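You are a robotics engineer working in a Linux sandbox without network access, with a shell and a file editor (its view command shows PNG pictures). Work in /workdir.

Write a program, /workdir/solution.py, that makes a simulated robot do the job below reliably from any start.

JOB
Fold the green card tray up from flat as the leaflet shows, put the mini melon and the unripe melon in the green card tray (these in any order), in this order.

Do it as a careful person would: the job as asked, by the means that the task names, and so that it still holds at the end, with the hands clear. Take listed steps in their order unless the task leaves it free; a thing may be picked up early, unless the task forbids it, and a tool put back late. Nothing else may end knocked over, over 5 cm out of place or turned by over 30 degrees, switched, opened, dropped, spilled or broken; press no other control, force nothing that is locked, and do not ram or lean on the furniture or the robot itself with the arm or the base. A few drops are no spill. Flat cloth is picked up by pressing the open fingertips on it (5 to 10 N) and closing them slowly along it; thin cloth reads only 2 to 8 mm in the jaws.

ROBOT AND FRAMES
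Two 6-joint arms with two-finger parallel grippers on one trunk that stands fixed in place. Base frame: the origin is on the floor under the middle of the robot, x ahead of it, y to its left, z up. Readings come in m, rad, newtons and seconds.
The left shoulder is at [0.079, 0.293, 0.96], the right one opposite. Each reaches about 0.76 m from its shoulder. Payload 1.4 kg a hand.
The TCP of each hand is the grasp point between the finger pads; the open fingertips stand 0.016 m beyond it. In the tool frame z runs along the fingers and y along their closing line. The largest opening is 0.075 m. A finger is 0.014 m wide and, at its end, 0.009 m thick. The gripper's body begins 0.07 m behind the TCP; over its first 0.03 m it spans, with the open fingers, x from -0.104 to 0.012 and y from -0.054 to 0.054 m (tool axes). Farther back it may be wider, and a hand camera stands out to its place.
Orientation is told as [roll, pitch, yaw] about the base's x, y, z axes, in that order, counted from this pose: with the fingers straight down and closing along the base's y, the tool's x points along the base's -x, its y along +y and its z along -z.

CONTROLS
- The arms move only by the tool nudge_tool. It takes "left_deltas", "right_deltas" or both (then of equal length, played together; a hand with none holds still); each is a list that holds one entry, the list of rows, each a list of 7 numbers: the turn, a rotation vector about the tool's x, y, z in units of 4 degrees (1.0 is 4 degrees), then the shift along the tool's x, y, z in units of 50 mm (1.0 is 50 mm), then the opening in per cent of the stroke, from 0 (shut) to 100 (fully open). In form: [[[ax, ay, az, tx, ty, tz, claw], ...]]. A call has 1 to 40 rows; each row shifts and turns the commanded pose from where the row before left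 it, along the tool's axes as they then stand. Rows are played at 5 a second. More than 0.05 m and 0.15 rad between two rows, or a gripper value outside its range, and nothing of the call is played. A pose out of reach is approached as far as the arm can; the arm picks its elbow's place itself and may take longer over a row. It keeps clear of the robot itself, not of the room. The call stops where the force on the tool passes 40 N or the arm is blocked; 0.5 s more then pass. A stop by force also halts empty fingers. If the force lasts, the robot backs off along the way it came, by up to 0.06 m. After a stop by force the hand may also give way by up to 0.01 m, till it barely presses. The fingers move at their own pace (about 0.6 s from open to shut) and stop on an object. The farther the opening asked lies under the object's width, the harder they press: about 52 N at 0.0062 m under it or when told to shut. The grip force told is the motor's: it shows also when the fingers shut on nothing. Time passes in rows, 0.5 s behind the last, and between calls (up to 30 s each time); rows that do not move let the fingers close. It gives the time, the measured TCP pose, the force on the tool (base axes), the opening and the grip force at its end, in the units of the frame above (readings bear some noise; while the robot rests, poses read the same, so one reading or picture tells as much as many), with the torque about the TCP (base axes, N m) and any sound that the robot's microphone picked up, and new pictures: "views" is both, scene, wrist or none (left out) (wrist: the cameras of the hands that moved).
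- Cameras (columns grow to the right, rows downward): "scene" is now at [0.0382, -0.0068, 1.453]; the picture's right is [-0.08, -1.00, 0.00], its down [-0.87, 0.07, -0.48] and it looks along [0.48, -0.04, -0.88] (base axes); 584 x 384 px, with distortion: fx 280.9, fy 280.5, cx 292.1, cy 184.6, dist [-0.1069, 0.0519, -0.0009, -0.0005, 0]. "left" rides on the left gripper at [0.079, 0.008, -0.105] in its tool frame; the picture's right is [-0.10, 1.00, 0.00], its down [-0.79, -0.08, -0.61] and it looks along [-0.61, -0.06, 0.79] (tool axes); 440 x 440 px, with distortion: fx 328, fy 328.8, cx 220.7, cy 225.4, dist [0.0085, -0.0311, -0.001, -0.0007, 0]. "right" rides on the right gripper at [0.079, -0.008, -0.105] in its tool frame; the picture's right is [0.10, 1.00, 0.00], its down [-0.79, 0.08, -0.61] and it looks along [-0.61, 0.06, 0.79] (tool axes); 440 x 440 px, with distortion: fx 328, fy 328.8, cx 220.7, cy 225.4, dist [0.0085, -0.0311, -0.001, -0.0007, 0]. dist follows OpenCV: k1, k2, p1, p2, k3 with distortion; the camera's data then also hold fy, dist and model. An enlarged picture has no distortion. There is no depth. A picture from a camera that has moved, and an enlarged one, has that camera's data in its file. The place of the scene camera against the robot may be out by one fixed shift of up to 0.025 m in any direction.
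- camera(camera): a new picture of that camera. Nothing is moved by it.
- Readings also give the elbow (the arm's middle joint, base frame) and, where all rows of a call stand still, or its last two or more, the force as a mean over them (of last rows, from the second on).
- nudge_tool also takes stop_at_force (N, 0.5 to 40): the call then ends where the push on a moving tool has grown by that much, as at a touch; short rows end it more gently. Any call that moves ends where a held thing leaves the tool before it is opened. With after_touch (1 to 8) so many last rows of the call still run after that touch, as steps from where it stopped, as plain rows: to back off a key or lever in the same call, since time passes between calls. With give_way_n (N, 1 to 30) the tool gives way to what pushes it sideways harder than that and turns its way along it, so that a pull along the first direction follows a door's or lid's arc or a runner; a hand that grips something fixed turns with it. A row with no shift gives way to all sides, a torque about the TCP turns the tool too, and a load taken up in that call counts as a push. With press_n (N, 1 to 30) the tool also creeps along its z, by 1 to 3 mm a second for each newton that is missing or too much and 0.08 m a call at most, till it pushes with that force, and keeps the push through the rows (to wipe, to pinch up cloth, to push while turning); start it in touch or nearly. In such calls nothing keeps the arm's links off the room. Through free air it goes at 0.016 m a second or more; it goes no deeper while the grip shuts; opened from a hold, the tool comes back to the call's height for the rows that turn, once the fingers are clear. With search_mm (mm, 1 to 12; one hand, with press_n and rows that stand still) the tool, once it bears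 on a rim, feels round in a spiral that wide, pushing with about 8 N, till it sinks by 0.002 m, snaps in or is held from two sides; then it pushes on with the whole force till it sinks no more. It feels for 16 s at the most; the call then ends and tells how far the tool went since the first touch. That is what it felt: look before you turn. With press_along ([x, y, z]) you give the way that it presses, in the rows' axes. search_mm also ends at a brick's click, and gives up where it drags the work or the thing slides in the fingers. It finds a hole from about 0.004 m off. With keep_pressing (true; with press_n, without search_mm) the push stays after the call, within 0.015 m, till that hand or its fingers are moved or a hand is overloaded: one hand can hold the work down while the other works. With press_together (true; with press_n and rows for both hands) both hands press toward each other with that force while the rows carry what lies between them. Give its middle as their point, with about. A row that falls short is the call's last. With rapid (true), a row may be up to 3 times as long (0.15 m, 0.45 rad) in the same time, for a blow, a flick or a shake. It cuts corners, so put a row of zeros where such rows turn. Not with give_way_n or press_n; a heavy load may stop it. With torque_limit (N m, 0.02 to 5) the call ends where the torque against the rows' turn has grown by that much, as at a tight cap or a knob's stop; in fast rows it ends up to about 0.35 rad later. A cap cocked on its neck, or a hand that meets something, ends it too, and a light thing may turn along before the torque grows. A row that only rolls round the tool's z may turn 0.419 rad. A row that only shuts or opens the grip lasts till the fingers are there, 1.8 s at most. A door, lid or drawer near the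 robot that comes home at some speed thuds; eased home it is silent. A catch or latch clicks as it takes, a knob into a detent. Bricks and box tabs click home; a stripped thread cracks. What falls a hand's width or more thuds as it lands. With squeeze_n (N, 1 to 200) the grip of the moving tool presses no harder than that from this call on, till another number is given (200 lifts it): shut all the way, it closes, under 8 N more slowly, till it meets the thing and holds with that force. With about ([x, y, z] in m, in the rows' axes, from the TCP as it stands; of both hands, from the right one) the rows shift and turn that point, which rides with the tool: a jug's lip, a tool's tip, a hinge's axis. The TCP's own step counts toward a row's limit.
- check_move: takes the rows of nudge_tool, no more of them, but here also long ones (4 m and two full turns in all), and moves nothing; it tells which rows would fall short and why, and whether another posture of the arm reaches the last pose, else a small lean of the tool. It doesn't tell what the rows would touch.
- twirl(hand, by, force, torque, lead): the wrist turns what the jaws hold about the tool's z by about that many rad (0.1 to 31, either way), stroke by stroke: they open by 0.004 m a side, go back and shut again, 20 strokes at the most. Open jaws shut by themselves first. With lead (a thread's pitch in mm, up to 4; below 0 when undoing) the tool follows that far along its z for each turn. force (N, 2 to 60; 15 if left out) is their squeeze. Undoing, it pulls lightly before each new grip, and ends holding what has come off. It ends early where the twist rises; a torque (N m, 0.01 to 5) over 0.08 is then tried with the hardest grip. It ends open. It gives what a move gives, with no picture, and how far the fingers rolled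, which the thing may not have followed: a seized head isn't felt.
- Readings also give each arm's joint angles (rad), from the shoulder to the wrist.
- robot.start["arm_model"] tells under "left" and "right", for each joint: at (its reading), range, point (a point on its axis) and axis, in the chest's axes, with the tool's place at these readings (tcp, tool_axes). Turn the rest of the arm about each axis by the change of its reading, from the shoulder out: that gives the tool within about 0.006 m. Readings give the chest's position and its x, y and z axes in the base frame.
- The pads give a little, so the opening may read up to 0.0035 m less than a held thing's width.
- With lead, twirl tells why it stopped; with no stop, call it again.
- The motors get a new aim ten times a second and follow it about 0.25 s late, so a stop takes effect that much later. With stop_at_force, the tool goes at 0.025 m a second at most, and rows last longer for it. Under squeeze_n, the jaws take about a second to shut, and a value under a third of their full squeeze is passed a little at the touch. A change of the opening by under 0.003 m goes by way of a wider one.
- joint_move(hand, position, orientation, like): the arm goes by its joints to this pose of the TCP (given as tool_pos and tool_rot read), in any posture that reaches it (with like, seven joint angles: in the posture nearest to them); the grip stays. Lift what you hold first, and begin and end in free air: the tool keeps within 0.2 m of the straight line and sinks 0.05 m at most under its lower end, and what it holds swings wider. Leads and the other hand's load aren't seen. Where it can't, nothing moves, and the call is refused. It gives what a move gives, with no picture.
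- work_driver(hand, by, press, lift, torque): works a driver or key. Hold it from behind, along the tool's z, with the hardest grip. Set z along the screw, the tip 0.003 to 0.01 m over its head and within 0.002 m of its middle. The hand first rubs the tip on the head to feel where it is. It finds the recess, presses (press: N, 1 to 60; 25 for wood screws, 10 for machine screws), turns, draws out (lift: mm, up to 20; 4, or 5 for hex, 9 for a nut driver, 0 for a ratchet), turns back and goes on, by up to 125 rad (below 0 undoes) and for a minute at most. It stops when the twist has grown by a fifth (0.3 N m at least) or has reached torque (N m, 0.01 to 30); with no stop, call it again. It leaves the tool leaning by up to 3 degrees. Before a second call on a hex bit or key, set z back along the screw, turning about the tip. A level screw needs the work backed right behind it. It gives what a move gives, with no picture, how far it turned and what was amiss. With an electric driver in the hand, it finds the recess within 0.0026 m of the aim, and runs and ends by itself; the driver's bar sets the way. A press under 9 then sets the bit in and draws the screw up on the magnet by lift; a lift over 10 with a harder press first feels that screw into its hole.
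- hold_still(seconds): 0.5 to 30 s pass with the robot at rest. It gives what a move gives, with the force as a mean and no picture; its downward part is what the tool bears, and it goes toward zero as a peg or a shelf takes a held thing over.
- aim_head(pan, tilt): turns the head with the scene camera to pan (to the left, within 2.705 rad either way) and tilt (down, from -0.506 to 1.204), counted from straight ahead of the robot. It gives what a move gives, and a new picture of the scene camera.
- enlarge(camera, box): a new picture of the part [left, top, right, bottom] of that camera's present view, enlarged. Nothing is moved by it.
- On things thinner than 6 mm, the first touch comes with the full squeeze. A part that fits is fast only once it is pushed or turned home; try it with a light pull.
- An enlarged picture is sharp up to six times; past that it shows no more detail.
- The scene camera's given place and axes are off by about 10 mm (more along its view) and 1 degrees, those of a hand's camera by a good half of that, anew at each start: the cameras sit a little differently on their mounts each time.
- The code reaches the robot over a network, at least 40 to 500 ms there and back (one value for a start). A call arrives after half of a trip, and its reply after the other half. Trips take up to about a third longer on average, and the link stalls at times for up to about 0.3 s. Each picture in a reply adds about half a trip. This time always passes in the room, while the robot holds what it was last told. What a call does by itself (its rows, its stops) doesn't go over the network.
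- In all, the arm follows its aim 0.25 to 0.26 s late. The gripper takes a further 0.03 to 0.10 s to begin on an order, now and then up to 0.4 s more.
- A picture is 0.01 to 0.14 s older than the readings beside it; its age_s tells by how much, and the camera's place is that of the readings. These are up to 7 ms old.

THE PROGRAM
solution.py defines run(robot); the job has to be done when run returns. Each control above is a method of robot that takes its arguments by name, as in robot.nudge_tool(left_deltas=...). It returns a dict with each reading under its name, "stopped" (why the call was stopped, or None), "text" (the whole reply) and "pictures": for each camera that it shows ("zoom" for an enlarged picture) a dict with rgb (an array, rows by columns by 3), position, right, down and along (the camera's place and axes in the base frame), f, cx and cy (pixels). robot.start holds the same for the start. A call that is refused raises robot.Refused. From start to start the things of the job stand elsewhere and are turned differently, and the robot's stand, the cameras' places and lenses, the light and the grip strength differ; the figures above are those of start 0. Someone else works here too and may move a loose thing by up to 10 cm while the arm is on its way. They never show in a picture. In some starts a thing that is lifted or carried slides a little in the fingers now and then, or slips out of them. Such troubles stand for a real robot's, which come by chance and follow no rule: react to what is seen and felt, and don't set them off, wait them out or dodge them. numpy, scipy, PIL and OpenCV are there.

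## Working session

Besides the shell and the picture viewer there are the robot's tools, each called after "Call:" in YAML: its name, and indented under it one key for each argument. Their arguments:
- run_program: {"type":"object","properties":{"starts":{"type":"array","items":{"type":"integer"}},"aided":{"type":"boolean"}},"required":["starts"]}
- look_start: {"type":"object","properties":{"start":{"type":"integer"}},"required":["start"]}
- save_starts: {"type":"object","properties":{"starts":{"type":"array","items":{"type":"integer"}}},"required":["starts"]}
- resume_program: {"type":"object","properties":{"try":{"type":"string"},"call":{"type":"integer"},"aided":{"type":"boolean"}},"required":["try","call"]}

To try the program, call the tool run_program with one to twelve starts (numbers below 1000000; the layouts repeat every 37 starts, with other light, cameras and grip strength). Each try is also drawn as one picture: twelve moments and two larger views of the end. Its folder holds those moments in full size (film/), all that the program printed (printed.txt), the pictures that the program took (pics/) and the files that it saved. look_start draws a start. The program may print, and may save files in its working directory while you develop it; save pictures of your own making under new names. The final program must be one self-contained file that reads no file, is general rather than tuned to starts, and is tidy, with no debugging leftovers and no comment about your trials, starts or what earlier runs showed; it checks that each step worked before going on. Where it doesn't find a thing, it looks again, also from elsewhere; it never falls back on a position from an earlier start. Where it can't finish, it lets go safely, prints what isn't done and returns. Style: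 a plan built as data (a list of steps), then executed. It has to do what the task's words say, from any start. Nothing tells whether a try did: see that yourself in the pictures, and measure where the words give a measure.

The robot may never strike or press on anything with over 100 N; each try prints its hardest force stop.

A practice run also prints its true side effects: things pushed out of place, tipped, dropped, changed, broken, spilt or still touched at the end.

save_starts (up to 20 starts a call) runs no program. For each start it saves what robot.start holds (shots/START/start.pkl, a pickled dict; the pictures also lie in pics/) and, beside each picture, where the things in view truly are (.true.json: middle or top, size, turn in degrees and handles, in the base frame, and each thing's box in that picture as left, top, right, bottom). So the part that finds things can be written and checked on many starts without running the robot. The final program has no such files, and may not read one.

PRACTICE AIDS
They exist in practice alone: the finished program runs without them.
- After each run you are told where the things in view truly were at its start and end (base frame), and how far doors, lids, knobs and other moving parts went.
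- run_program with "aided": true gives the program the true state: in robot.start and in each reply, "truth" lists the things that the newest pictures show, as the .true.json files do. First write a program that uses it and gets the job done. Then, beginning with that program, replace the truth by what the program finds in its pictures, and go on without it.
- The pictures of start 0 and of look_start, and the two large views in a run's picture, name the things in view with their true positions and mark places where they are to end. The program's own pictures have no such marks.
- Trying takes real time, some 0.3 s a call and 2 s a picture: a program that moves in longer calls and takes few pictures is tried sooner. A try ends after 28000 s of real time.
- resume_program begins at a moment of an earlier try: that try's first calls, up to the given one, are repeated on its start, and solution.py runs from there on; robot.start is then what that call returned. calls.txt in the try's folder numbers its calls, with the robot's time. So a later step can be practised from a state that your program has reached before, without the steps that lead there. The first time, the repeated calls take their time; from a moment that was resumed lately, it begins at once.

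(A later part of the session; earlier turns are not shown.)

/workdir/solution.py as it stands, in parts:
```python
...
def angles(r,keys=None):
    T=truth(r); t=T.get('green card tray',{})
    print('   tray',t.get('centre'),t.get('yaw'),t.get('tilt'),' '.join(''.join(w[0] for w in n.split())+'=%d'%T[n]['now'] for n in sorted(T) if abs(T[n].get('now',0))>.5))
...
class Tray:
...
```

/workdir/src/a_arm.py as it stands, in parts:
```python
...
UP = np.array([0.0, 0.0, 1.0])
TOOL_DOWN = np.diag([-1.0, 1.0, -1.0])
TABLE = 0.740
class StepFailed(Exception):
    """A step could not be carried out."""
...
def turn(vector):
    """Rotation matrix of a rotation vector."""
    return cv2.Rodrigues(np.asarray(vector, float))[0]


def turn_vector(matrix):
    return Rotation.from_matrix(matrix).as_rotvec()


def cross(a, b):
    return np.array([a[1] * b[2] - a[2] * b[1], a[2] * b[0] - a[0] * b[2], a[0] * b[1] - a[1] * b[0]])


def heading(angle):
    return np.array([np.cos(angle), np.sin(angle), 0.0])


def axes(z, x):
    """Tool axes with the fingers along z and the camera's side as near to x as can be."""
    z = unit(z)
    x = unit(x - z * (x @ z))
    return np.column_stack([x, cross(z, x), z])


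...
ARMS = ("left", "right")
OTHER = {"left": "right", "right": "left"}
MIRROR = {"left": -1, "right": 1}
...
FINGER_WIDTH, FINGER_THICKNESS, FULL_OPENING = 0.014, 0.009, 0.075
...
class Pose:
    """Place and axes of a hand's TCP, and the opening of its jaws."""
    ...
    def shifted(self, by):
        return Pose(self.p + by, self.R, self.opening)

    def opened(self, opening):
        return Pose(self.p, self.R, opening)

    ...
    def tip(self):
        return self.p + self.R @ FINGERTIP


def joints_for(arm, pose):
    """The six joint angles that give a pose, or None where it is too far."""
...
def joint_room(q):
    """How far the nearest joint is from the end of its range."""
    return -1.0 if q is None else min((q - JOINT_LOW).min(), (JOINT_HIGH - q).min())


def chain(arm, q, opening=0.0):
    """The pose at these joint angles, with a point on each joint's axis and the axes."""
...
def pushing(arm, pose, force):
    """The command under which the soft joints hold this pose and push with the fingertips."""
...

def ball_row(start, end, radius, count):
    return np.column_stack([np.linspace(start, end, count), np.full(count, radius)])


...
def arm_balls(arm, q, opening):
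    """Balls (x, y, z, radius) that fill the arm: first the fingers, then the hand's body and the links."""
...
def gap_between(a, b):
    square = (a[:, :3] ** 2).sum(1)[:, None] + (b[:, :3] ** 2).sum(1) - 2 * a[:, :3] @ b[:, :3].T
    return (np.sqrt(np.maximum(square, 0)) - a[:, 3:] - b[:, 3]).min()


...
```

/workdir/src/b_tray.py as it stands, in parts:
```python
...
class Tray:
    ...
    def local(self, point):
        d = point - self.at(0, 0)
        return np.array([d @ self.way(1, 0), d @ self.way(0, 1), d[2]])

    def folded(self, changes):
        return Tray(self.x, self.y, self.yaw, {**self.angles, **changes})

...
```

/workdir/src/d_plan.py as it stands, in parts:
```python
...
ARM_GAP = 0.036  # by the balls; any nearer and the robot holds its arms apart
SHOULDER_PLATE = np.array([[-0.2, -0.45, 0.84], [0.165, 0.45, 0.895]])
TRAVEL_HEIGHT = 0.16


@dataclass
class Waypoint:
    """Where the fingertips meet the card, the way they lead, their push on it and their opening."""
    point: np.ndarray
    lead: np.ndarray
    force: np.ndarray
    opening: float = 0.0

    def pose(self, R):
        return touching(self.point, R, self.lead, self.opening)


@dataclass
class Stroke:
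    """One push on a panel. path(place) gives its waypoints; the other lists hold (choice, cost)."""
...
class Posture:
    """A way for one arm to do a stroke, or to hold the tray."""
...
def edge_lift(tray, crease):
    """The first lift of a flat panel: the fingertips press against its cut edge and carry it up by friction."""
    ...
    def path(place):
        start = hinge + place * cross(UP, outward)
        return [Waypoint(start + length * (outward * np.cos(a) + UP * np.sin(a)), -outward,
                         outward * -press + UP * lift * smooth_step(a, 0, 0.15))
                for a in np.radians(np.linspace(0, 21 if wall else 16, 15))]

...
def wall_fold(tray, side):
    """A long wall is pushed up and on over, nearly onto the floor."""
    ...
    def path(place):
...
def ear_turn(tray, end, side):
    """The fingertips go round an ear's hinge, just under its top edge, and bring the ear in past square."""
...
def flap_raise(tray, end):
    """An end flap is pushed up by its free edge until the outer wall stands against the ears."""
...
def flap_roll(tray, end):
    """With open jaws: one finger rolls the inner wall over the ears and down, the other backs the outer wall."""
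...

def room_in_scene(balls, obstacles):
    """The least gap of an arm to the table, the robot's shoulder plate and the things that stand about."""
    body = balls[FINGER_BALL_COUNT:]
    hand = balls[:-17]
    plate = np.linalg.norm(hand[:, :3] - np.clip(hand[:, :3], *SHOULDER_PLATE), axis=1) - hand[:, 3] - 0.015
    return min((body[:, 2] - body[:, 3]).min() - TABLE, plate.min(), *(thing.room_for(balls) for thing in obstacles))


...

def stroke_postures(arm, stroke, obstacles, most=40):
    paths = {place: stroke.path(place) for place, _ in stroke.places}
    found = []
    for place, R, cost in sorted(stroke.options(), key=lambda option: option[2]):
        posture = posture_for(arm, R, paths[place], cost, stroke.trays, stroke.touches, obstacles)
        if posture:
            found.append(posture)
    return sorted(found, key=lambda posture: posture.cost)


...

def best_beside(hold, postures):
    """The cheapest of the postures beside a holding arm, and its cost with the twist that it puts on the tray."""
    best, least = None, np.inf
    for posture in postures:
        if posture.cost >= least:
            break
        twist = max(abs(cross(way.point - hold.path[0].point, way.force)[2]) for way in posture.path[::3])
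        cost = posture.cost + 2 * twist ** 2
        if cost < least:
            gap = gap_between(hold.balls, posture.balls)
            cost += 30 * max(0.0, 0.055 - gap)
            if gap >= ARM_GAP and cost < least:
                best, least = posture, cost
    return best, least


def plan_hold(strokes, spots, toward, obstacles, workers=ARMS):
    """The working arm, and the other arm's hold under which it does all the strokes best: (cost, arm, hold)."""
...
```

```bash
cd /workdir; cat > src/c_rig.py <<'EOF'
# ------------------------------------------------------------------ the robot

ROW_SHIFT, ROW_TURN, ROWS_A_CALL = 0.045, 0.135, 40


def numbers(values):
    return [float(value) for value in values]


class Rig:
    """The robot, its newest readings, and the pose that each hand was last told."""

    def __init__(self, robot):
        self.robot, self.reply, self.heard = robot, robot.start, ""
        self.told = {arm: self.pose(arm) for arm in ARMS}
        self.unsure = set(ARMS)

    def pose(self, arm):
        R = Rotation.from_euler("xyz", self.reply[arm + "_tool_rot"]).as_matrix() @ TOOL_DOWN
        return Pose(np.array(self.reply[arm + "_tool_pos"]), R, self.reply[arm + "_gripper_width"])

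    def joints(self, arm):
        return np.delete(self.reply[arm + "_joint angles"], 2)

    def balls(self, arm):
        return arm_balls(arm, self.joints(arm), self.pose(arm).opening)

    def call(self, control, **arguments):
        self.reply = {**self.reply, "stopped": None, **getattr(self.robot, control)(**arguments)}
        self.heard += self.reply["text"]
        return self.reply

    def play(self, arm, goals, step=ROW_SHIFT, **options):
        """Takes a hand through the poses in straight lines, and tells whether it was stopped."""
        poses = [self.told[arm]]
        for goal in goals:
            start = poses[-1]
            shift, spin = goal.p - start.p, turn_vector(start.R.T @ goal.R)
            count = int(np.ceil(max(np.linalg.norm(shift) / step, np.linalg.norm(spin) / ROW_TURN, 1)))
            poses += [Pose(start.p + t * shift, start.R @ turn(t * spin), start.opening + t * (goal.opening - start.opening))
                      for t in np.arange(1, count + 1) / count]
        rows = [numbers([*turn_vector(a.R.T @ b.R) / np.radians(4), *a.R.T @ (b.p - a.p) / 0.05,
                         np.clip(100 * b.opening / FULL_OPENING, 0, 100)]) for a, b in zip(poses, poses[1:])]
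        for first in range(0, len(rows), ROWS_A_CALL):
            if self.call("nudge_tool", **{arm + "_deltas": [rows[first:first + ROWS_A_CALL]]}, **options)["stopped"]:
                self.told[arm] = self.pose(arm).opened(poses[min(first + ROWS_A_CALL, len(rows))].opening)
                self.unsure.add(arm)
                return True
        self.told[arm] = poses[-1]
        return False

    def move(self, arm, goals, step=ROW_SHIFT, **options):
        """The same, for a way on which nothing should stop the hand."""
        if self.play(arm, goals, step, **options):
            raise StepFailed(f"the {arm} hand was stopped: {self.reply['stopped']}")

    def resettle(self, arm):
        """After a stop or a press the robot's own aim for the hand is not known; this sets it anew, in free air."""
        if arm in self.unsure:
            pose = self.pose(arm).opened(self.told[arm].opening)
            self.call("joint_move", hand=arm, position=numbers(pose.p), like=self.reply[arm + "_joint angles"],
                      orientation=numbers(Rotation.from_matrix(pose.R @ TOOL_DOWN).as_euler("xyz")))
            self.told[arm] = pose
            self.unsure.discard(arm)

    def touch_down(self, arm, depth):
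        """Lowers a hand till it touches."""
        if not self.play(arm, [self.told[arm].shifted(-UP * depth)], step=0.002, stop_at_force=6):
            raise StepFailed(f"the {arm} hand did not find the surface under it")

    def bear_down(self, arm, force):
        """A hand that touches presses straight down, and keeps on pressing till it is moved."""
        self.play(arm, [self.told[arm]] * 8, press_n=force, keep_pressing=True, press_along=numbers(-self.told[arm].R[2]))
        self.told[arm] = self.pose(arm).opened(self.told[arm].opening)
        self.unsure.add(arm)

    def wait(self, seconds):
        self.call("hold_still", seconds=seconds)


EOF
cat > src/f_steps.py <<'EOF'
# ------------------------------------------------------------------ doing the job

HOLD_FORCE, CREASE_SECONDS = 30, 9
PARKED = {arm: joints_for(arm, Pose(np.array([0.30, -0.42 * MIRROR[arm], 1.06]),
                                    axes(-UP, -heading(-0.45 * MIRROR[arm])))) for arm in ARMS}


class Job:
    def __init__(self, robot):
        self.rig = Rig(robot)
        self.tray, self.obstacles, self.holder = None, [], None

    # ---- getting about

    def room_at(self, arm, q, opening):
        balls = arm_balls(arm, q, opening)
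        return min(room_in_scene(balls, self.obstacles), self.tray.room_for(balls),
                   gap_between(balls, self.rig.balls(OTHER[arm])) - 0.022)

    def travel(self, arm, goal):
        """Brings a hand through free air to a pose, by the first of several ways that keeps clear of everything."""
        rig = self.rig
        rig.resettle(arm)
        start, best, most = rig.told[arm], None, -np.inf
        opening = max(start.opening, goal.opening)
        first, last = joints_for(arm, start), joints_for(arm, goal)
        first = rig.joints(arm) if first is None else first
        enough = min(0.015, self.room_at(arm, first, opening) - 0.002, self.room_at(arm, last, opening) - 0.002)
        for parks, height in product((0, 0.5, 1), (0.0, 0.09, 0.16, 0.23, 0.3)):
            above = [raised(arm, pose, TABLE + height) for pose in (start, goal)]
            middle = (above[0][-1] + above[1][-1]) / 2
            way = joint_way([first, *above[0], *([middle + parks * (PARKED[arm] - middle)] if parks else []), *above[1][::-1], last])
            room = min(self.room_at(arm, q, opening) for q in way)
            if room > most:
                best, most = way, room
            if room >= enough:
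                break
        if most < min(enough, 0.002):
            raise StepFailed(f"the {arm} arm has no clear way")
        openings = np.interp(np.arange(len(best)), [0, len(best) - 1], [start.opening, goal.opening])
        rig.move(arm, [chain(arm, q, opening)[0] for q, opening in zip(best[1:-1], openings[1:])] + [goal])
        if np.linalg.norm(rig.pose(arm).p - goal.p) > 0.02:
            raise StepFailed(f"the {arm} hand did not get where it was sent")

    def park(self, arm):
        self.travel(arm, chain(arm, PARKED[arm])[0])

    def hold(self, arm, posture):
        """Presses the tray's floor onto the table."""
        pose = posture.path[0].pose(posture.R)
        self.travel(arm, pose.shifted(UP * 0.02))
        self.rig.touch_down(arm, 0.04)
        self.rig.bear_down(arm, HOLD_FORCE)
        self.holder = arm

    def let_go(self):
        if self.holder:
            arm, self.holder = self.holder, None
            self.rig.move(arm, [self.rig.told[arm].shifted(UP * 0.04)], step=0.012)

    # ---- strokes

    def posture(self, arm, stroke):
        hold = Posture(0, None, [Waypoint(self.rig.pose(self.holder).tip, None, None)], self.rig.balls(self.holder))
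        posture, _ = best_beside(hold, stroke_postures(arm, stroke, self.obstacles), ARM_GAP - 0.006)
        if posture is None:
            raise StepFailed(f"the {arm} arm finds no posture for its stroke")
        return posture

    def set_before(self, arm, posture, distance):
        """Sets the fingertips a little before the start of a stroke; gives how much higher the table is felt."""
        first = posture.path[0]
        start = first.pose(posture.R).shifted(-first.lead * distance)
        if first.point[2] > TABLE + 0.012:
            self.travel(arm, start)
            return np.zeros(3)
        self.travel(arm, start.shifted(UP * 0.015))
        self.rig.touch_down(arm, 0.04)
        return UP * (self.rig.pose(arm).p[2] - start.p[2] + first.point[2] - TABLE)

    def lift_edge(self, arm, crease):
        rig, posture = self.rig, self.posture(arm, edge_lift(self.tray, crease))
        shift = self.set_before(arm, posture, 0.010)
        first = posture.path[0]
        start = first.pose(posture.R).shifted(shift)
        rig.move(arm, [pushing(arm, start.shifted(first.lead * 0.010 * (t - 1)), (first.force - 2 * UP) * t)
                       for t in np.linspace(0, 1, 6)])
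        shift = shift + first.lead * (first.lead @ (rig.pose(arm).tip - start.tip))
        self.note("at edge", arm)
        rig.move(arm, [pushing(arm, way.pose(posture.R).shifted(shift), way.force) for way in posture.path])
        self.note("lifted", arm, True)
        rig.wait(6)
        self.note("held", arm, True)
        rig.move(arm, [posture.path[-1].pose(posture.R).shifted(shift - first.lead * 0.025 + UP * 0.004)], step=0.012)

    def push_through(self, arm, posture, seconds):
        """Runs a stroke and stays at its end, so that the crease takes a set."""
        shift = self.set_before(arm, posture, 0.012)
        first = posture.path[0]
        start = first.pose(posture.R).shifted(shift + UP * 0.001)
        self.rig.move(arm, [pushing(arm, start.shifted(first.lead * 0.012 * (t - 1)), first.force * t) for t in np.linspace(0, 1, 5)]
                      + [pushing(arm, way.pose(posture.R).shifted(shift + UP * 0.001), way.force) for way in posture.path])
        self.note("pushed", arm, True)
        self.rig.wait(seconds)
        return shift

    def fold_wall(self, arm, side):
        posture = self.posture(arm, wall_fold(self.tray, side))
        shift = self.push_through(arm, posture, CREASE_SECONDS)
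        last = posture.path[-1].pose(posture.R).shifted(shift)
        out = self.tray.way(0, side)
        self.rig.move(arm, [last.shifted(UP * 0.015 + out * 0.012), last.shifted(UP * 0.035 + out * 0.035),
                            last.shifted(UP * 0.06 + out * 0.05)], step=0.012)

    def turn_ear(self, arm, end, side):
        posture = self.posture(arm, ear_turn(self.tray, end, side))
        self.push_through(arm, posture, CREASE_SECONDS)
        back = [way.pose(posture.R) for way in posture.path[::-1][:13]]
        self.rig.move(arm, back + [back[-1].shifted(UP * 0.04)], step=0.02)

    def raise_flap(self, arm, end):
        posture = self.posture(arm, flap_raise(self.tray, end))
        shift = self.push_through(arm, posture, CREASE_SECONDS)
        last = posture.path[-1].pose(posture.R).shifted(shift)
        out = self.tray.way(end, 0)
        self.rig.move(arm, [last.shifted(out * 0.04 + UP * 0.01), last.shifted(out * 0.06 + UP * 0.035)], step=0.012)

    def roll_flap(self, arm, end):
        posture = self.posture(arm, flap_roll(self.tray, end))
        self.push_through(arm, posture, 1)
        last = posture.path[-1].pose(posture.R)
        self.rig.move(arm, [last.opened(0.0)] * 4)
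        self.note("pinched", arm, True)
        self.rig.move(arm, [last.opened(0.035)] * 3 + [last.opened(0.035).shifted(UP * 0.06)], step=0.02)

    # ---- the steps of the plan

    def take_hold(self, strokes, spots, toward):
        """Plans which hand holds the tray for these strokes, sets it down, and gives the other."""
        self.let_go()
        _, arm, hold = plan_hold(strokes, spots, toward, self.obstacles)
        if arm is None:
            raise StepFailed("the arms cannot reach that part of the tray")
        if gap_between(self.rig.balls(arm), hold.balls) < 0.12:
            self.park(arm)
        self.hold(OTHER[arm], hold)
        return arm

    def raise_wall(self, side):
        crease, tray = ("wall", side), self.tray
        if tray.angles[crease] > np.radians(76):
            return
        arm = self.take_hold([edge_lift(tray, crease), wall_fold(tray.folded({crease: 0.15}), side)],
                             [tray.at(u, -0.02 * side, CARD) for u in (-0.09, -0.05, 0.05, 0.09)], tray.way(0, side))
        for _ in range(4):
            if self.tray.angles[crease] < np.radians(12):
                self.lift_edge(arm, crease)
                self.look()
            self.fold_wall(arm, side)
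            self.look()
            if self.tray.angles[crease] > np.radians(76):
                return self.let_go()
        raise StepFailed("the wall does not stay up")

    def turn_ears(self, end):
        def open_ears():
            return [side for side in SIDES if self.tray.angles["ear", end, side] < np.radians(70)]

        if not open_ears():
            return
        tray = self.tray
        arm = self.take_hold([ear_turn(tray, end, side) for side in open_ears()],
                             [tray.at(-end * u, 0, CARD) for u in (0, 0.04, 0.08)], tray.way(end, 0))
        for _ in range(5):
            self.turn_ear(arm, end, min(open_ears(), key=lambda side: self.tray.angles["ear", end, side]))
            self.look()
            if not open_ears():
                return self.let_go()
        raise StepFailed("the ears do not stay turned in")

    def close_end(self, end):
        outer, inner, tray = ("outer", end), ("inner", end), self.tray
        if tray.angles[inner] > np.radians(170):
            return
        arm = self.take_hold([edge_lift(tray.folded({outer: 0, inner: 0}), outer), flap_raise(tray.folded({outer: 0.15, inner: 0.2}), end),
                              flap_roll(tray.folded({outer: 0.95, inner: 0.35}), end)],
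                             [tray.at(-end * u, 0, CARD) for u in (0, 0.04, 0.08)], tray.way(end, 0))
        for _ in range(2):
            if self.tray.angles[outer] < np.radians(8):
                self.lift_edge(arm, outer)
                self.look()
            if self.tray.angles[outer] < np.radians(40):
                self.raise_flap(arm, end)
                self.look()
            if self.tray.angles[outer] >= np.radians(40):
                self.roll_flap(arm, end)
                self.look()
            if self.tray.angles[inner] > np.radians(170):
                return self.let_go()
        raise StepFailed("the end wall does not lock")


EOF
python3 - <<'EOF'
import re
p='/workdir/src/a_arm.py'; s=open(p).read()
s=s.replace('''def ball_row(''','''def raised(arm, pose, height):
    """Joint angles on the way straight up from a pose till the fingertips are this high, as far as the arm gets."""
    way = [joints_for(arm, pose)]
    for rise in np.arange(0.03, height - pose.tip[2] + 0.03, 0.03):
        q = joints_for(arm, pose.shifted(UP * rise))
        if joint_room(q) < 0.02:
            break
        way.append(q)
    return way


def joint_way(corners):
    """Joint angles in small steps along straight lines between the corners."""
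    way = [corners[0]]
    for a, b in zip(corners, corners[1:]):
        count = int(np.ceil(np.abs((b - a) / [0.08, 0.08, 0.1, 0.12, 0.12, 0.13]).max()))
        way += [a + (b - a) * (k + 1) / count for k in range(count)]
    return way


def ball_row(''',1)
open(p,'w').write(s)
p='/workdir/src/d_plan.py'; s=open(p).read()
s=s.replace("def best_beside(hold, postures):","def best_beside(hold, postures, least_gap=ARM_GAP):").replace("if gap >= ARM_GAP and","if gap >= least_gap and").replace(", most=40):","):")
s=s.replace("TRAVEL_HEIGHT = 0.16","TRAVEL_HEIGHT = 0.10").replace("0, 21 if wall else 16, 15","0, 17 if wall else 13, 12")
s=s.replace('''def room_in_scene(''','''@dataclass
class Leaflet:
    """The leaflet, leaning back from the middle of its foot."""
    foot: np.ndarray
    back: np.ndarray

    def room_for(self, balls):
        d = balls[:, :3] - self.foot
        behind, beside = d @ self.back, np.abs(d @ cross(UP, self.back)) - 0.21
        inside = np.maximum.reduce([d[:, 2] * 0.588 - behind * 0.809, d[:, 2] - 0.265, behind - 0.2, -behind])
        return (np.where(np.minimum(inside, beside) > 0, np.hypot(inside, beside), np.maximum(inside, beside)) - balls[:, 3]).min()


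def room_in_scene(''',1)
open(p,'w').write(s)
EOF
cat > dev.py <<'EOF'
import pickle, time
np.set_printoptions(precision=3, suppress=True, linewidth=170)
def truth_of(reply): return {t['name'].replace('green card tray ', ''): t for t in reply.get('truth', [])}
def tray_from_truth(T, old=None):
    if 'green card tray' in T:
        t = T['green card tray']; y = np.radians(t['yaw'])
        if old is not None: y = old.yaw + (y - old.yaw + np.pi/2) % np.pi - np.pi/2
        else: y = y if np.sin(y) < 0 else y - np.pi
        tray = Tray(t['centre'][0], t['centre'][1], y)
    else: tray = Tray(old.x, old.y, old.yaw)
    if old is not None: tray.angles = dict(old.angles)
    tops = {}
    for n, t in T.items():
        if 'pivot' not in t: continue
        u, v, _ = tray.local(np.array(t['pivot'])); e, s, a = int(np.sign(u)), int(np.sign(v)), np.radians(t['now'])
        if 'ear' in n: tray.angles['ear', e, s] = a
        elif 'outer' in n: tray.angles['outer', e] = a
        elif 'top' in n or 'inner' in n: tops.setdefault(e, []).append(a)
        else: tray.angles['wall', s] = a
    for e, a in tops.items(): tray.angles['inner', e] = 2*np.mean(a)
    return tray
def leaflet_from_truth(t):
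    y = np.radians(t['yaw']); back = heading(y + np.pi/2); c = np.array([*t['centre'][:2], TABLE])
    if back @ c < 0: back = -back
    return Leaflet(c - back*0.0965, back)
def fmt(tray):
    A = {k: int(round(np.degrees(a))) for k, a in tray.angles.items()}
    return (f"({tray.x:.3f},{tray.y:.3f},{np.degrees(tray.yaw):.0f}) W{A['wall',-1]},{A['wall',1]} " +
            ' '.join(f"[{e:+d} E{A['ear',e,-1]},{A['ear',e,1]} O{A['outer',e]} I{A['inner',e]}]" for e in SIDES))
CALLS = [0]
_call = Rig.call
def call(self, control, **k):
    CALLS[0] += 1
    r = _call(self, control, **k)
    for line in r['text'].split('\n'):
        if 'click' in line or 'thud' in line or 'sound' in line: print('   HEARD', line[:150])
    if r['stopped'] and 'as was asked' not in r['stopped']: print('   STOP', r['stopped'][:120])
    return r
Rig.call = call
class TrueJob(Job):
    def look(self, tag='look'):
        r = self.rig.call('camera', camera='scene'); T = truth_of(r)
        self.tray = tray_from_truth(T, self.tray)
        if 'leaflet' in T: self.obstacles = [leaflet_from_truth(T['leaflet'])]
        print(f"#{CALLS[0]} {r['clock']:.0f}s {tag}", fmt(self.tray))
    def note(self, tag, arm, pic=False):
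        rig, tray = self.rig, self.tray
        f = np.array(rig.reply[arm + '_wrist_force']); p = rig.pose(arm)
        s = f"   {tag} {arm[0]} {(tray.local(p.tip)*1e3).round()} F{np.array([f@tray.way(1,0), f@tray.way(0,1), f[2]]).round()} w{p.opening*1e3:.0f}"
        if pic: s += ' ' + fmt(tray_from_truth(truth_of(rig.call('camera', camera=arm)), tray))
        print(s)
    def posture(self, arm, stroke):
        p = Job.posture(self, arm, stroke); T = self.tray; R = p.R
        print(f"   posture {arm[0]} at {(T.local(p.path[0].point)*1e3).round()} z({R[:,2]@T.way(1,0):.2f},{R[:,2]@T.way(0,1):.2f}) x{np.degrees(np.arctan2(R[:,0]@T.way(0,1),R[:,0]@T.way(1,0))):.0f} cost {p.cost:.1f}")
        return p
EOF
cat > e5.py <<'EOF'
def run(robot):
    job = TrueJob(robot); job.look()
    for name, side in [("raise_wall", -1), ("raise_wall", 1), ("turn_ears", 1), ("turn_ears", -1)]:
        print('==', name, side, 'call', CALLS[0])
        try: getattr(job, name)(side)
        except StepFailed as e:
            print('FAILED', e); break
    print('end call', CALLS[0])
EOF
cat > mk.sh <<'EOF'
#!/bin/bash
cd /workdir; cat src/*.py "$@" > solution.py; python3 -m py_compile solution.py
EOF
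./mk.sh dev.py e5.py; python3 - <<'EOF'
exec(open('/workdir/solution.py').read())
print(PARKED, [joint_room(q) for q in PARKED.values()])
import json
T=truth_of({'truth':json.load(open('/workdir/shots/21/pics/000_scene.true.json'))}) if isinstance(json.load(open('/workdir/shots/21/pics/000_scene.true.json')),list) else None
L=leaflet_from_truth(T['leaflet']); print(L,[L.room_for(arm_balls(a,PARKED[a],0)) for a in ARMS])
EOF
```

```text
{'left': array([-0.462,  0.205,  1.275,  1.661,  1.571, -0.012]), 'right': array([-0.462,  0.205,  1.275,  1.661,  1.571, -0.012])} [np.float64(-0.12511707870119082), np.float64(-0.12511707870119082)]
Traceback (most recent call last):
  File "<stdin>", line 5, in <module>
TypeError: 'NoneType' object is not subscriptable
```

```bash
cd /workdir; python3 - <<'EOF'
p='/workdir/src/f_steps.py'; s=open(p).read()
a=s.index('PARKED = '); b=s.index('class Job')
s=s[:a]+'PARKED = np.array([-0.45, -0.05, 1.45, 1.4, np.pi / 2, 0.0])\n\n\n'+s[b:]
s=s.replace('PARKED[arm]','PARKED')
open(p,'w').write(s)
EOF
./mk.sh dev.py e5.py; python3 - <<'EOF'
exec(open('/workdir/solution.py').read())
print(chain('left',PARKED)[0], joint_room(PARKED))
import json
d=json.load(open('/workdir/shots/21/pics/000_scene.true.json')); print(type(d), list(d)[:3])
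T=truth_of({'truth':d['things']})
L=leaflet_from_truth(T['leaflet']); print(L,[L.room_for(arm_balls(a,PARKED,0)) for a in ARMS])
EOF
```

```text
Pose(p=array([0.309, 0.421, 1.083]), R=array([[-0.848, -0.435,  0.302],
       [-0.41 ,  0.9  ,  0.146],
       [-0.335,  0.   , -0.942]]), opening=0.0) 0.13600000000000012
<class 'dict'> ['time_s', 'things']
Leaflet(foot=array([0.469, 0.253, 0.74 ]), back=array([0.588, 0.809, 0.   ])) [np.float64(0.1527565109873265), np.float64(0.6443501506555037)]
```

Call:
run_program:
  starts: [21]
  aided: true

```text
start 21: the program ran to its end; ended at 365 s after 137 calls; force stops 0; side effects: melon tray is still touched; melon tray right front ear is still touched; picture: runs/032_start21/film.png
truly, at the start (base frame, m): green card tray middle [0.41, 0.066, 0.741], turned -60.0 degrees; mini melon middle [0.679, -0.071, 0.772], turned -18.0 degrees; green card tray inside top [0.413, 0.068, 0.743], turned -60.0 degrees; unripe melon middle [0.712, 0.023, 0.772], turned 162.0 degrees; green card tray left outer wall middle [0.331, 0.2, 0.741], turned to 0.0 degrees (shut 90.0, open 0.0); green card tray left wall top middle [0.314, 0.23, 0.741], turned to 0.0 degrees (shut 90.0, open 0.0); green card tray left back ear middle [0.419, 0.246, 0.741], turned to 0.0 degrees (shut 90.0, open 0.0); green card tray left inner wall middle [0.297, 0.259, 0.741], turned to 0.0 degrees (shut 90.0, open 0.0); leaflet middle [0.526, 0.331, 0.873], turned -36.0 degrees; green card tray left front ear middle [0.248, 0.146, 0.741], turned to 0.0 degrees (shut 90.0, open 0.0); green card tray right front ear middle [0.4, -0.115, 0.741], turned to 0.0 degrees (shut 90.0, open 0.0); green card tray back wall middle [0.497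, 0.116, 0.741], turned to 0.0 degrees (shut 90.0, open 0.0); green card tray front wall middle [0.323, 0.015, 0.741], turned to 0.0 degrees (shut 90.0, open 0.0); green card tray right outer wall middle [0.488, -0.068, 0.741], turned to 0.0 degrees (shut 90.0, open 0.0); green card tray right wall top middle [0.505, -0.098, 0.741], turned to 0.0 degrees (shut 90.0, open 0.0); green card tray right inner wall middle [0.523, -0.128, 0.741], turned to 0.0 degrees (shut 90.0, open 0.0)
truly, at the end (base frame, m): green card tray middle [0.409, 0.083, 0.741], turned -60.0 degrees; mini melon middle [0.679, -0.071, 0.772], turned -18.0 degrees; green card tray inside top [0.413, 0.085, 0.743], turned -60.0 degrees; unripe melon middle [0.712, 0.023, 0.772], turned 162.0 degrees; green card tray front wall middle [0.344, 0.045, 0.773], turned to 78.5 degrees (shut 90.0, open 0.0); green card tray right outer wall middle [0.488, -0.051, 0.742], turned to 0.1 degrees (shut 90.0, open 0.0); green card tray right front ear middle [0.421, -0.086, 0.771], turned to -0.8 degrees (shut 90.0, open 0.0); green card tray back wall middle [0.496, 0.134, 0.741], turned to 0.0 degrees (shut 90.0, open 0.0); green card tray right wall top middle [0.506, -0.081, 0.742], turned to -0.0 degrees (shut 90.0, open 0.0); green card tray right back ear middle [0.571, 0.003, 0.742], turned to 0.0 degrees (shut 90.0, open 0.0); green card tray right inner wall middle [0.523, -0.111, 0.742], turned to -0.0 degrees (shut 90.0, open 0.0); green card tray left back ear middle [0.418, 0.263, 0.742], turned to 0.0 degrees (shut 90.0, open 0.0); green card tray left front ear middle [0.268, 0.175, 0.771], turned to -0.8 degrees (shut 90.0, open 0.0); green card tray left outer wall middle [0.331, 0.216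, 0.742], turned to 0.5 degrees (shut 90.0, open 0.0); leaflet middle [0.529, 0.336, 0.873], turned -36.0 degrees; melon rest middle [0.695, -0.024, 0.744], turned -18.0 degrees
truly, parts that move: green card tray left outer wall turns from 90 (shut) to 0 (open) degrees: 0 at the start, 0 to 0.7 on the way, 0.5 at the end; green card tray left wall top turns from 90 (shut) to 0 (open) degrees: 0 at the start, -0.1 to 0 on the way, -0.1 at the end; green card tray left back ear turns from 90 (shut) to 0 (open) degrees: 0 at the start, 0 to 0.2 on the way, 0 at the end; green card tray left inner wall turns from 90 (shut) to 0 (open) degrees: 0 at the start, 0 to 0 on the way, -0 at the end; green card tray left front ear turns from 90 (shut) to 0 (open) degrees: 0 at the start, -12.6 to 0 on the way, -0.8 at the end; green card tray right front ear turns from 90 (shut) to 0 (open) degrees: 0 at the start, -10 to 0 on the way, -0.8 at the end; green card tray back wall turns from 90 (shut) to 0 (open) degrees: 0 at the start, 0 to 0.2 on the way, 0 at the end; green card tray front wall turns from 90 (shut) to 0 (open) degrees: 0 at the start, 0 to 140.9 on the way, 78.5 at the end
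   0.] z(0.13,0.03) x180 cost 0.2
   at edge l [ -6. 114.   5.] F[-5. -3.  0.] w0
   lifted l [-3. 86. 29.] F[ 4.  3. -1.] w0 (0.410,0.075,-60) W80,0 [-1 E-1,0 O1 I0] [+1 E-1,0 O0 I0]
   held l [-3. 86. 30.] F[ 2.  2. -2.] w0 (0.410,0.075,-60) W80,0 [-1 E-1,0 O1 I0] [+1 E-1,0 O0 I0]
#75 204s look (0.410,0.075,-60) W80,0 [-1 E-1,0 O1 I0] [+1 E-1,0 O0 I0]
   posture l at [ 35. 132.   0.] z(0.37,-0.07) x-146 cost 0.6
   pushed l [26. 25. 39.] F[ 2.  3. -1.] w0 (0.410,0.076,-60) W80,0 [-1 E-1,0 O1 I0] [+1 E-1,0 O0 I0]
#83 231s look (0.410,0.077,-60) W80,0 [-1 E-1,0 O1 I0] [+1 E-1,0 O0 I0]
   posture l at [ -0. 132.   0.] z(0.13,0.03) x180 cost 0.2
   at edge l [-10. 111.   5.] F[ 5.  4. -2.] w0
   lifted l [-5. 83. 31.] F[ 4.  4. -1.] w0 (0.410,0.077,-60) W80,0 [-1 E-1,0 O1 I0] [+1 E-1,0 O0 I0]
   held l [-5. 83. 31.] F[ 3.  3. -2.] w0 (0.410,0.078,-60) W80,0 [-1 E-1,0 O1 I0] [+1 E-1,0 O0 I0]
#93 248s look (0.410,0.078,-60) W79,0 [-1 E-1,0 O1 I0] [+1 E-1,0 O0 I0]
   posture l at [ 35. 132.   0.] z(0.37,-0.07) x-146 cost 0.6
   pushed l [26. 24. 33.] F[ 2.  1. -1.] w0 (0.410,0.078,-60) W79,0 [-1 E-1,0 O1 I0] [+1 E-1,0 O0 I0]
#101 275s look (0.410,0.079,-60) W79,0 [-1 E-1,0 O1 I0] [+1 E-1,0 O0 I0]
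   posture l at [ -0. 132.   0.] z(0.13,0.03) x180 cost 0.2
   at edge l [ -8. 113.   4.] F[-4. -2. -0.] w0
   lifted l [-3. 86. 28.] F[ 1.  1. -1.] w0 (0.410,0.079,-60) W79,0 [-1 E-1,0 O1 I0] [+1 E-1,0 O0 I0]
   held l [-3. 86. 28.] F[ 1.  2. -1.] w0 (0.410,0.080,-60) W79,0 [-1 E-1,0 O1 I0] [+1 E-1,0 O0 I0]
#111 293s look (0.409,0.080,-60) W79,0 [-1 E-1,0 O1 I0] [+1 E-1,0 O0 I0]
   posture l at [ 35. 132.   0.] z(0.37,-0.07) x-146 cost 0.6
   pushed l [25. 24. 38.] F[2. 2. 1.] w0 (0.409,0.080,-60) W79,0 [-1 E-1,0 O1 I0] [+1 E-1,0 O0 I0]
#119 320s look (0.409,0.081,-60) W79,0 [-1 E-1,0 O1 I0] [+1 E-1,0 O0 I0]
   posture l at [ -0. 132.   0.] z(0.13,0.03) x180 cost 0.2
   at edge l [ -4. 133.  -0.] F[ 2.  9. -0.] w0
   lifted l [ -5. 107.  23.] F[ 3.  3. -2.] w0 (0.409,0.081,-60) W79,0 [-1 E-1,0 O0 I0] [+1 E-1,0 O0 I0]
   held l [ -5. 106.  24.] F[ 2.  3. -2.] w0 (0.409,0.081,-60) W79,0 [-1 E-1,0 O0 I0] [+1 E-1,0 O0 I0]
#129 338s look (0.409,0.082,-60) W79,0 [-1 E-1,0 O0 I0] [+1 E-1,0 O0 I0]
   posture l at [ 35. 132.   0.] z(0.37,-0.07) x-146 cost 0.6
   pushed l [25. 24. 32.] F[ 3.  3. -2.] w0 (0.409,0.082,-60) W78,0 [-1 E-1,0 O0 I0] [+1 E-1,0 O0 I0]
#137 365s look (0.409,0.083,-60) W78,0 [-1 E-1,0 O0 I0] [+1 E-1,0 O0 I0]
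FAILED the wall does not stay up
end call 137
```

```bash
cd /workdir; head -32 runs/032_start21/printed.txt; ls runs/032_start21/pics | head -40 | tr '\n' ' '; sed -n 1,60p runs/032_start21/calls.txt | awk '{printf "%s:%s:%s ", $1,$2,substr($4,1,3)}'
```

```text
#1 0s look (0.410,0.066,-60) W0,0 [-1 E0,0 O0 I0] [+1 E0,0 O0 I0]
== raise_wall -1 call 1
   posture r at [  40. -132.    0.] z(0.00,-0.03) x180 cost 0.0
   at edge r [  40. -133.    3.] F[ -0. -10.   0.] w0
   lifted r [ 36. -95.  29.] F[-0. -0. -3.] w0 (0.410,0.065,-60) W0,0 [-1 E0,0 O0 I0] [+1 E0,0 O0 I0]
   held r [ 36. -94.  30.] F[ 0.  0. -1.] w0 (0.410,0.065,-60) W0,0 [-1 E0,0 O0 I0] [+1 E0,0 O0 I0]
#15 40s look (0.410,0.065,-60) W0,0 [-1 E0,0 O0 I0] [+1 E0,0 O0 I0]
   posture r at [ 100. -132.    0.] z(-0.20,0.08) x-179 cost 0.3
   pushed r [104. -28.  25.] F[-2. -4.  1.] w0 (0.409,0.064,-60) W0,0 [-1 E0,0 O0 I0] [+1 E0,0 O0 I0]
#23 66s look (0.409,0.064,-60) W0,0 [-1 E0,0 O0 I0] [+1 E0,0 O0 I0]
   posture r at [  40. -132.    0.] z(0.00,-0.03) x180 cost 0.0
   at edge r [  41. -133.    3.] F[-0. -3.  0.] w0
   lifted r [  41. -129.   22.] F[ 0. -6. -6.] w0 (0.409,0.064,-60) W16,0 [-1 E0,0 O0 I0] [+1 E0,0 O0 I0]
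   held r [ 37. -91.  30.] F[-2.  3. -0.] w0 (0.409,0.064,-60) W1,0 [-1 E0,0 O0 I0] [+1 E0,0 O0 I0]
#33 85s look (0.409,0.064,-60) W1,0 [-1 E0,0 O0 I0] [+1 E0,0 O0 I0]
   posture r at [ 100. -132.    0.] z(-0.20,0.08) x-179 cost 0.3
   pushed r [103. -28.  25.] F[-1. -5.  1.] w0 (0.409,0.063,-60) W1,0 [-1 E0,0 O0 I0] [+1 E0,0 O0 I0]
#41 112s look (0.409,0.063,-60) W1,0 [-1 E0,0 O0 I0] [+1 E0,0 O0 I0]
   posture r at [  40. -132.    0.] z(0.00,-0.03) x180 cost 0.0
   at edge r [  41. -133.    3.] F[ 0. -3.  1.] w0
   lifted r [  41. -129.   22.] F[ 0. -6. -5.] w0 (0.409,0.062,-60) W18,0 [-1 E0,0 O0 I0] [+1 E0,0 O0 I0]
   held r [  41. -129.   23.] F[-0. -5. -5.] w0 (0.409,0.062,-60) W18,0 [-1 E0,0 O0 I0] [+1 E0,0 O0 I0]
#51 131s look (0.409,0.062,-60) W4,0 [-1 E0,0 O0 I0] [+1 E0,0 O0 I0]
   posture r at [ 100. -132.    0.] z(-0.20,0.08) x-179 cost 0.3
   pushed r [ 99. -32.  33.] F[ 1. -5. 13.] w0 (0.409,0.062,-60) W140,0 [-1 E-10,0 O0 I0] [+1 E-8,0 O0 I0]
#59 158s look (0.409,0.062,-60) W83,0 [-1 E-1,0 O0 I0] [+1 E-1,0 O0 I0]
== raise_wall 1 call 60
   posture l at [  0. 132.   0.] z(0.13,0.03) x180 cost 0.2
   at edge l [ -6. 114.   5.] F[-5. -3.  0.] w0
   lifted l [-3. 86. 29.] F[ 4.  3. -1.] w0 (0.410,0.075,-60) W80,0 [-1 E-1,0 O1 I0] [+1 E-1,0 O0 I0]
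   held l [-3. 86. 30.] F[ 2.  2. -2.] w0 (0.410,0.075,-60) W80,0 [-1 E-1,0 O1 I0] [+1 E-1,0 O0 I0]
#75 204s look (0.410,0.075,-60) W80,0 [-1 E-1,0 O1 I0] [+1 E-1,0 O0 I0]
000_left.json 000_left.png 000_right.json 000_right.png 000_scene.json 000_scene.png 001_scene.json 001_scene.png 015_right.json 015_right.png 018_right.json 018_right.png 020_scene.json 020_scene.png 027_right.json 027_right.png 031_scene.json 031_scene.png 038_right.json 038_right.png 041_right.json 041_right.png 043_scene.json 043_scene.png 050_right.json 050_right.png 054_scene.json 054_scene.png 061_right.json 061_right.png 064_right.json 064_right.png 066_scene.json 066_scene.png 072_right.json 072_right.png 076_scene.json 076_scene.png 091_left.json 091_left.png 1:0.1:cam 2:12.5:joi 3:14.9:nud 4:17.7:nud 5:19.9:nud 6:20.9:joi 7:23.5:nud 8:26.1:nud 9:27.9:nud 10:31.1:nud 11:31.2:cam 12:37.8:hol 13:37.9:cam 14:39.7:nud 15:39.8:cam 16:41.7:joi 17:43.1:nud 18:46.0:nud 19:54.4:nud 20:54.4:cam 21:64.0:hol 22:66.4:nud 23:66.5:cam 24:67.5:joi 25:68.9:nud 26:71.6:nud 27:73.4:nud 28:76.4:nud 29:76.5:cam 30:83.1:hol 31:83.2:cam 32:85.0:nud 33:85.0:cam 34:87.0:joi 35:88.6:nud 36:91.6:nud 37:100.0:nud 38:100.1:cam 39:109.7:hol 40:112.1:nud 41:112.2:cam 42:113.3:joi 43:114.7:nud 44:117.5:nud 45:119.3:nud 46:122.3:nud 47:122.4:cam 48:129.0:hol 49:129.1:cam 50:131.0:nud 51:131.1:cam 52:132.9:joi 53:134.5:nud 54:137.5:nud 55:145.9:nud 56:146.0:cam 57:155.6:hol 58:157.9:nud 59:158.0:cam 60:159.4:nud 
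```

```bash
cd /workdir
cat > t.py <<'EOF'
import time,cProfile,pstats
for f in 'a_arm b_tray d_plan'.split(): exec(open(f'src/{f}.py').read())
T=Tray(.41,.066,np.radians(-60)); s=-1
cProfile.run("plan_hold([edge_lift(T,('wall',s)),wall_fold(T.folded({('wall',s):.17}),s)],[T.at(u,-s*.02,CARD) for u in (-.09,-.05,.05,.09)],T.way(0,s),[])",'p.out')
pstats.Stats('p.out').sort_stats('cumtime').print_stats(14)
EOF
python3 t.py | cut -c1-130 | tail -22; nproc
```

```text
         7144820 function calls (7110845 primitive calls) in 21.335 seconds

   Ordered by: cumulative time
   List reduced from 136 to 14 due to restriction <14>

   ncalls  tottime  percall  cumtime  percall filename:lineno(function)
        1    0.000    0.000   21.337   21.337 {built-in method builtins.exec}
        1    0.001    0.001   21.337   21.337 <string>:1(<module>)
        1    0.003    0.003   21.336   21.336 <string>:257(plan_hold)
      352    0.002    0.000   13.067    0.037 {built-in method builtins.sum}
     1050    0.003    0.000   13.065    0.012 <string>:267(<genexpr>)
      700    0.270    0.000   13.062    0.019 <string>:241(best_beside)
    46760    8.288    0.000    9.332    0.000 <string>:186(gap_between)
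     3210    0.161    0.000    8.022    0.002 <string>:196(posture_for)
        4    0.013    0.003    5.601    1.400 <string>:219(stroke_postures)
   115098    0.234    0.000    3.460    0.000 {built-in method builtins.max}
   731717    1.181    0.000    3.226    0.000 <string>:247(<genexpr>)
49796/15821    0.030    0.000    3.186    0.000 {built-in method builtins.min}
     3933    0.013    0.000    2.929    0.001 <string>:212(<genexpr>)
     2717    0.747    0.000    2.916    0.001 <string>:61(room_for)


2
```

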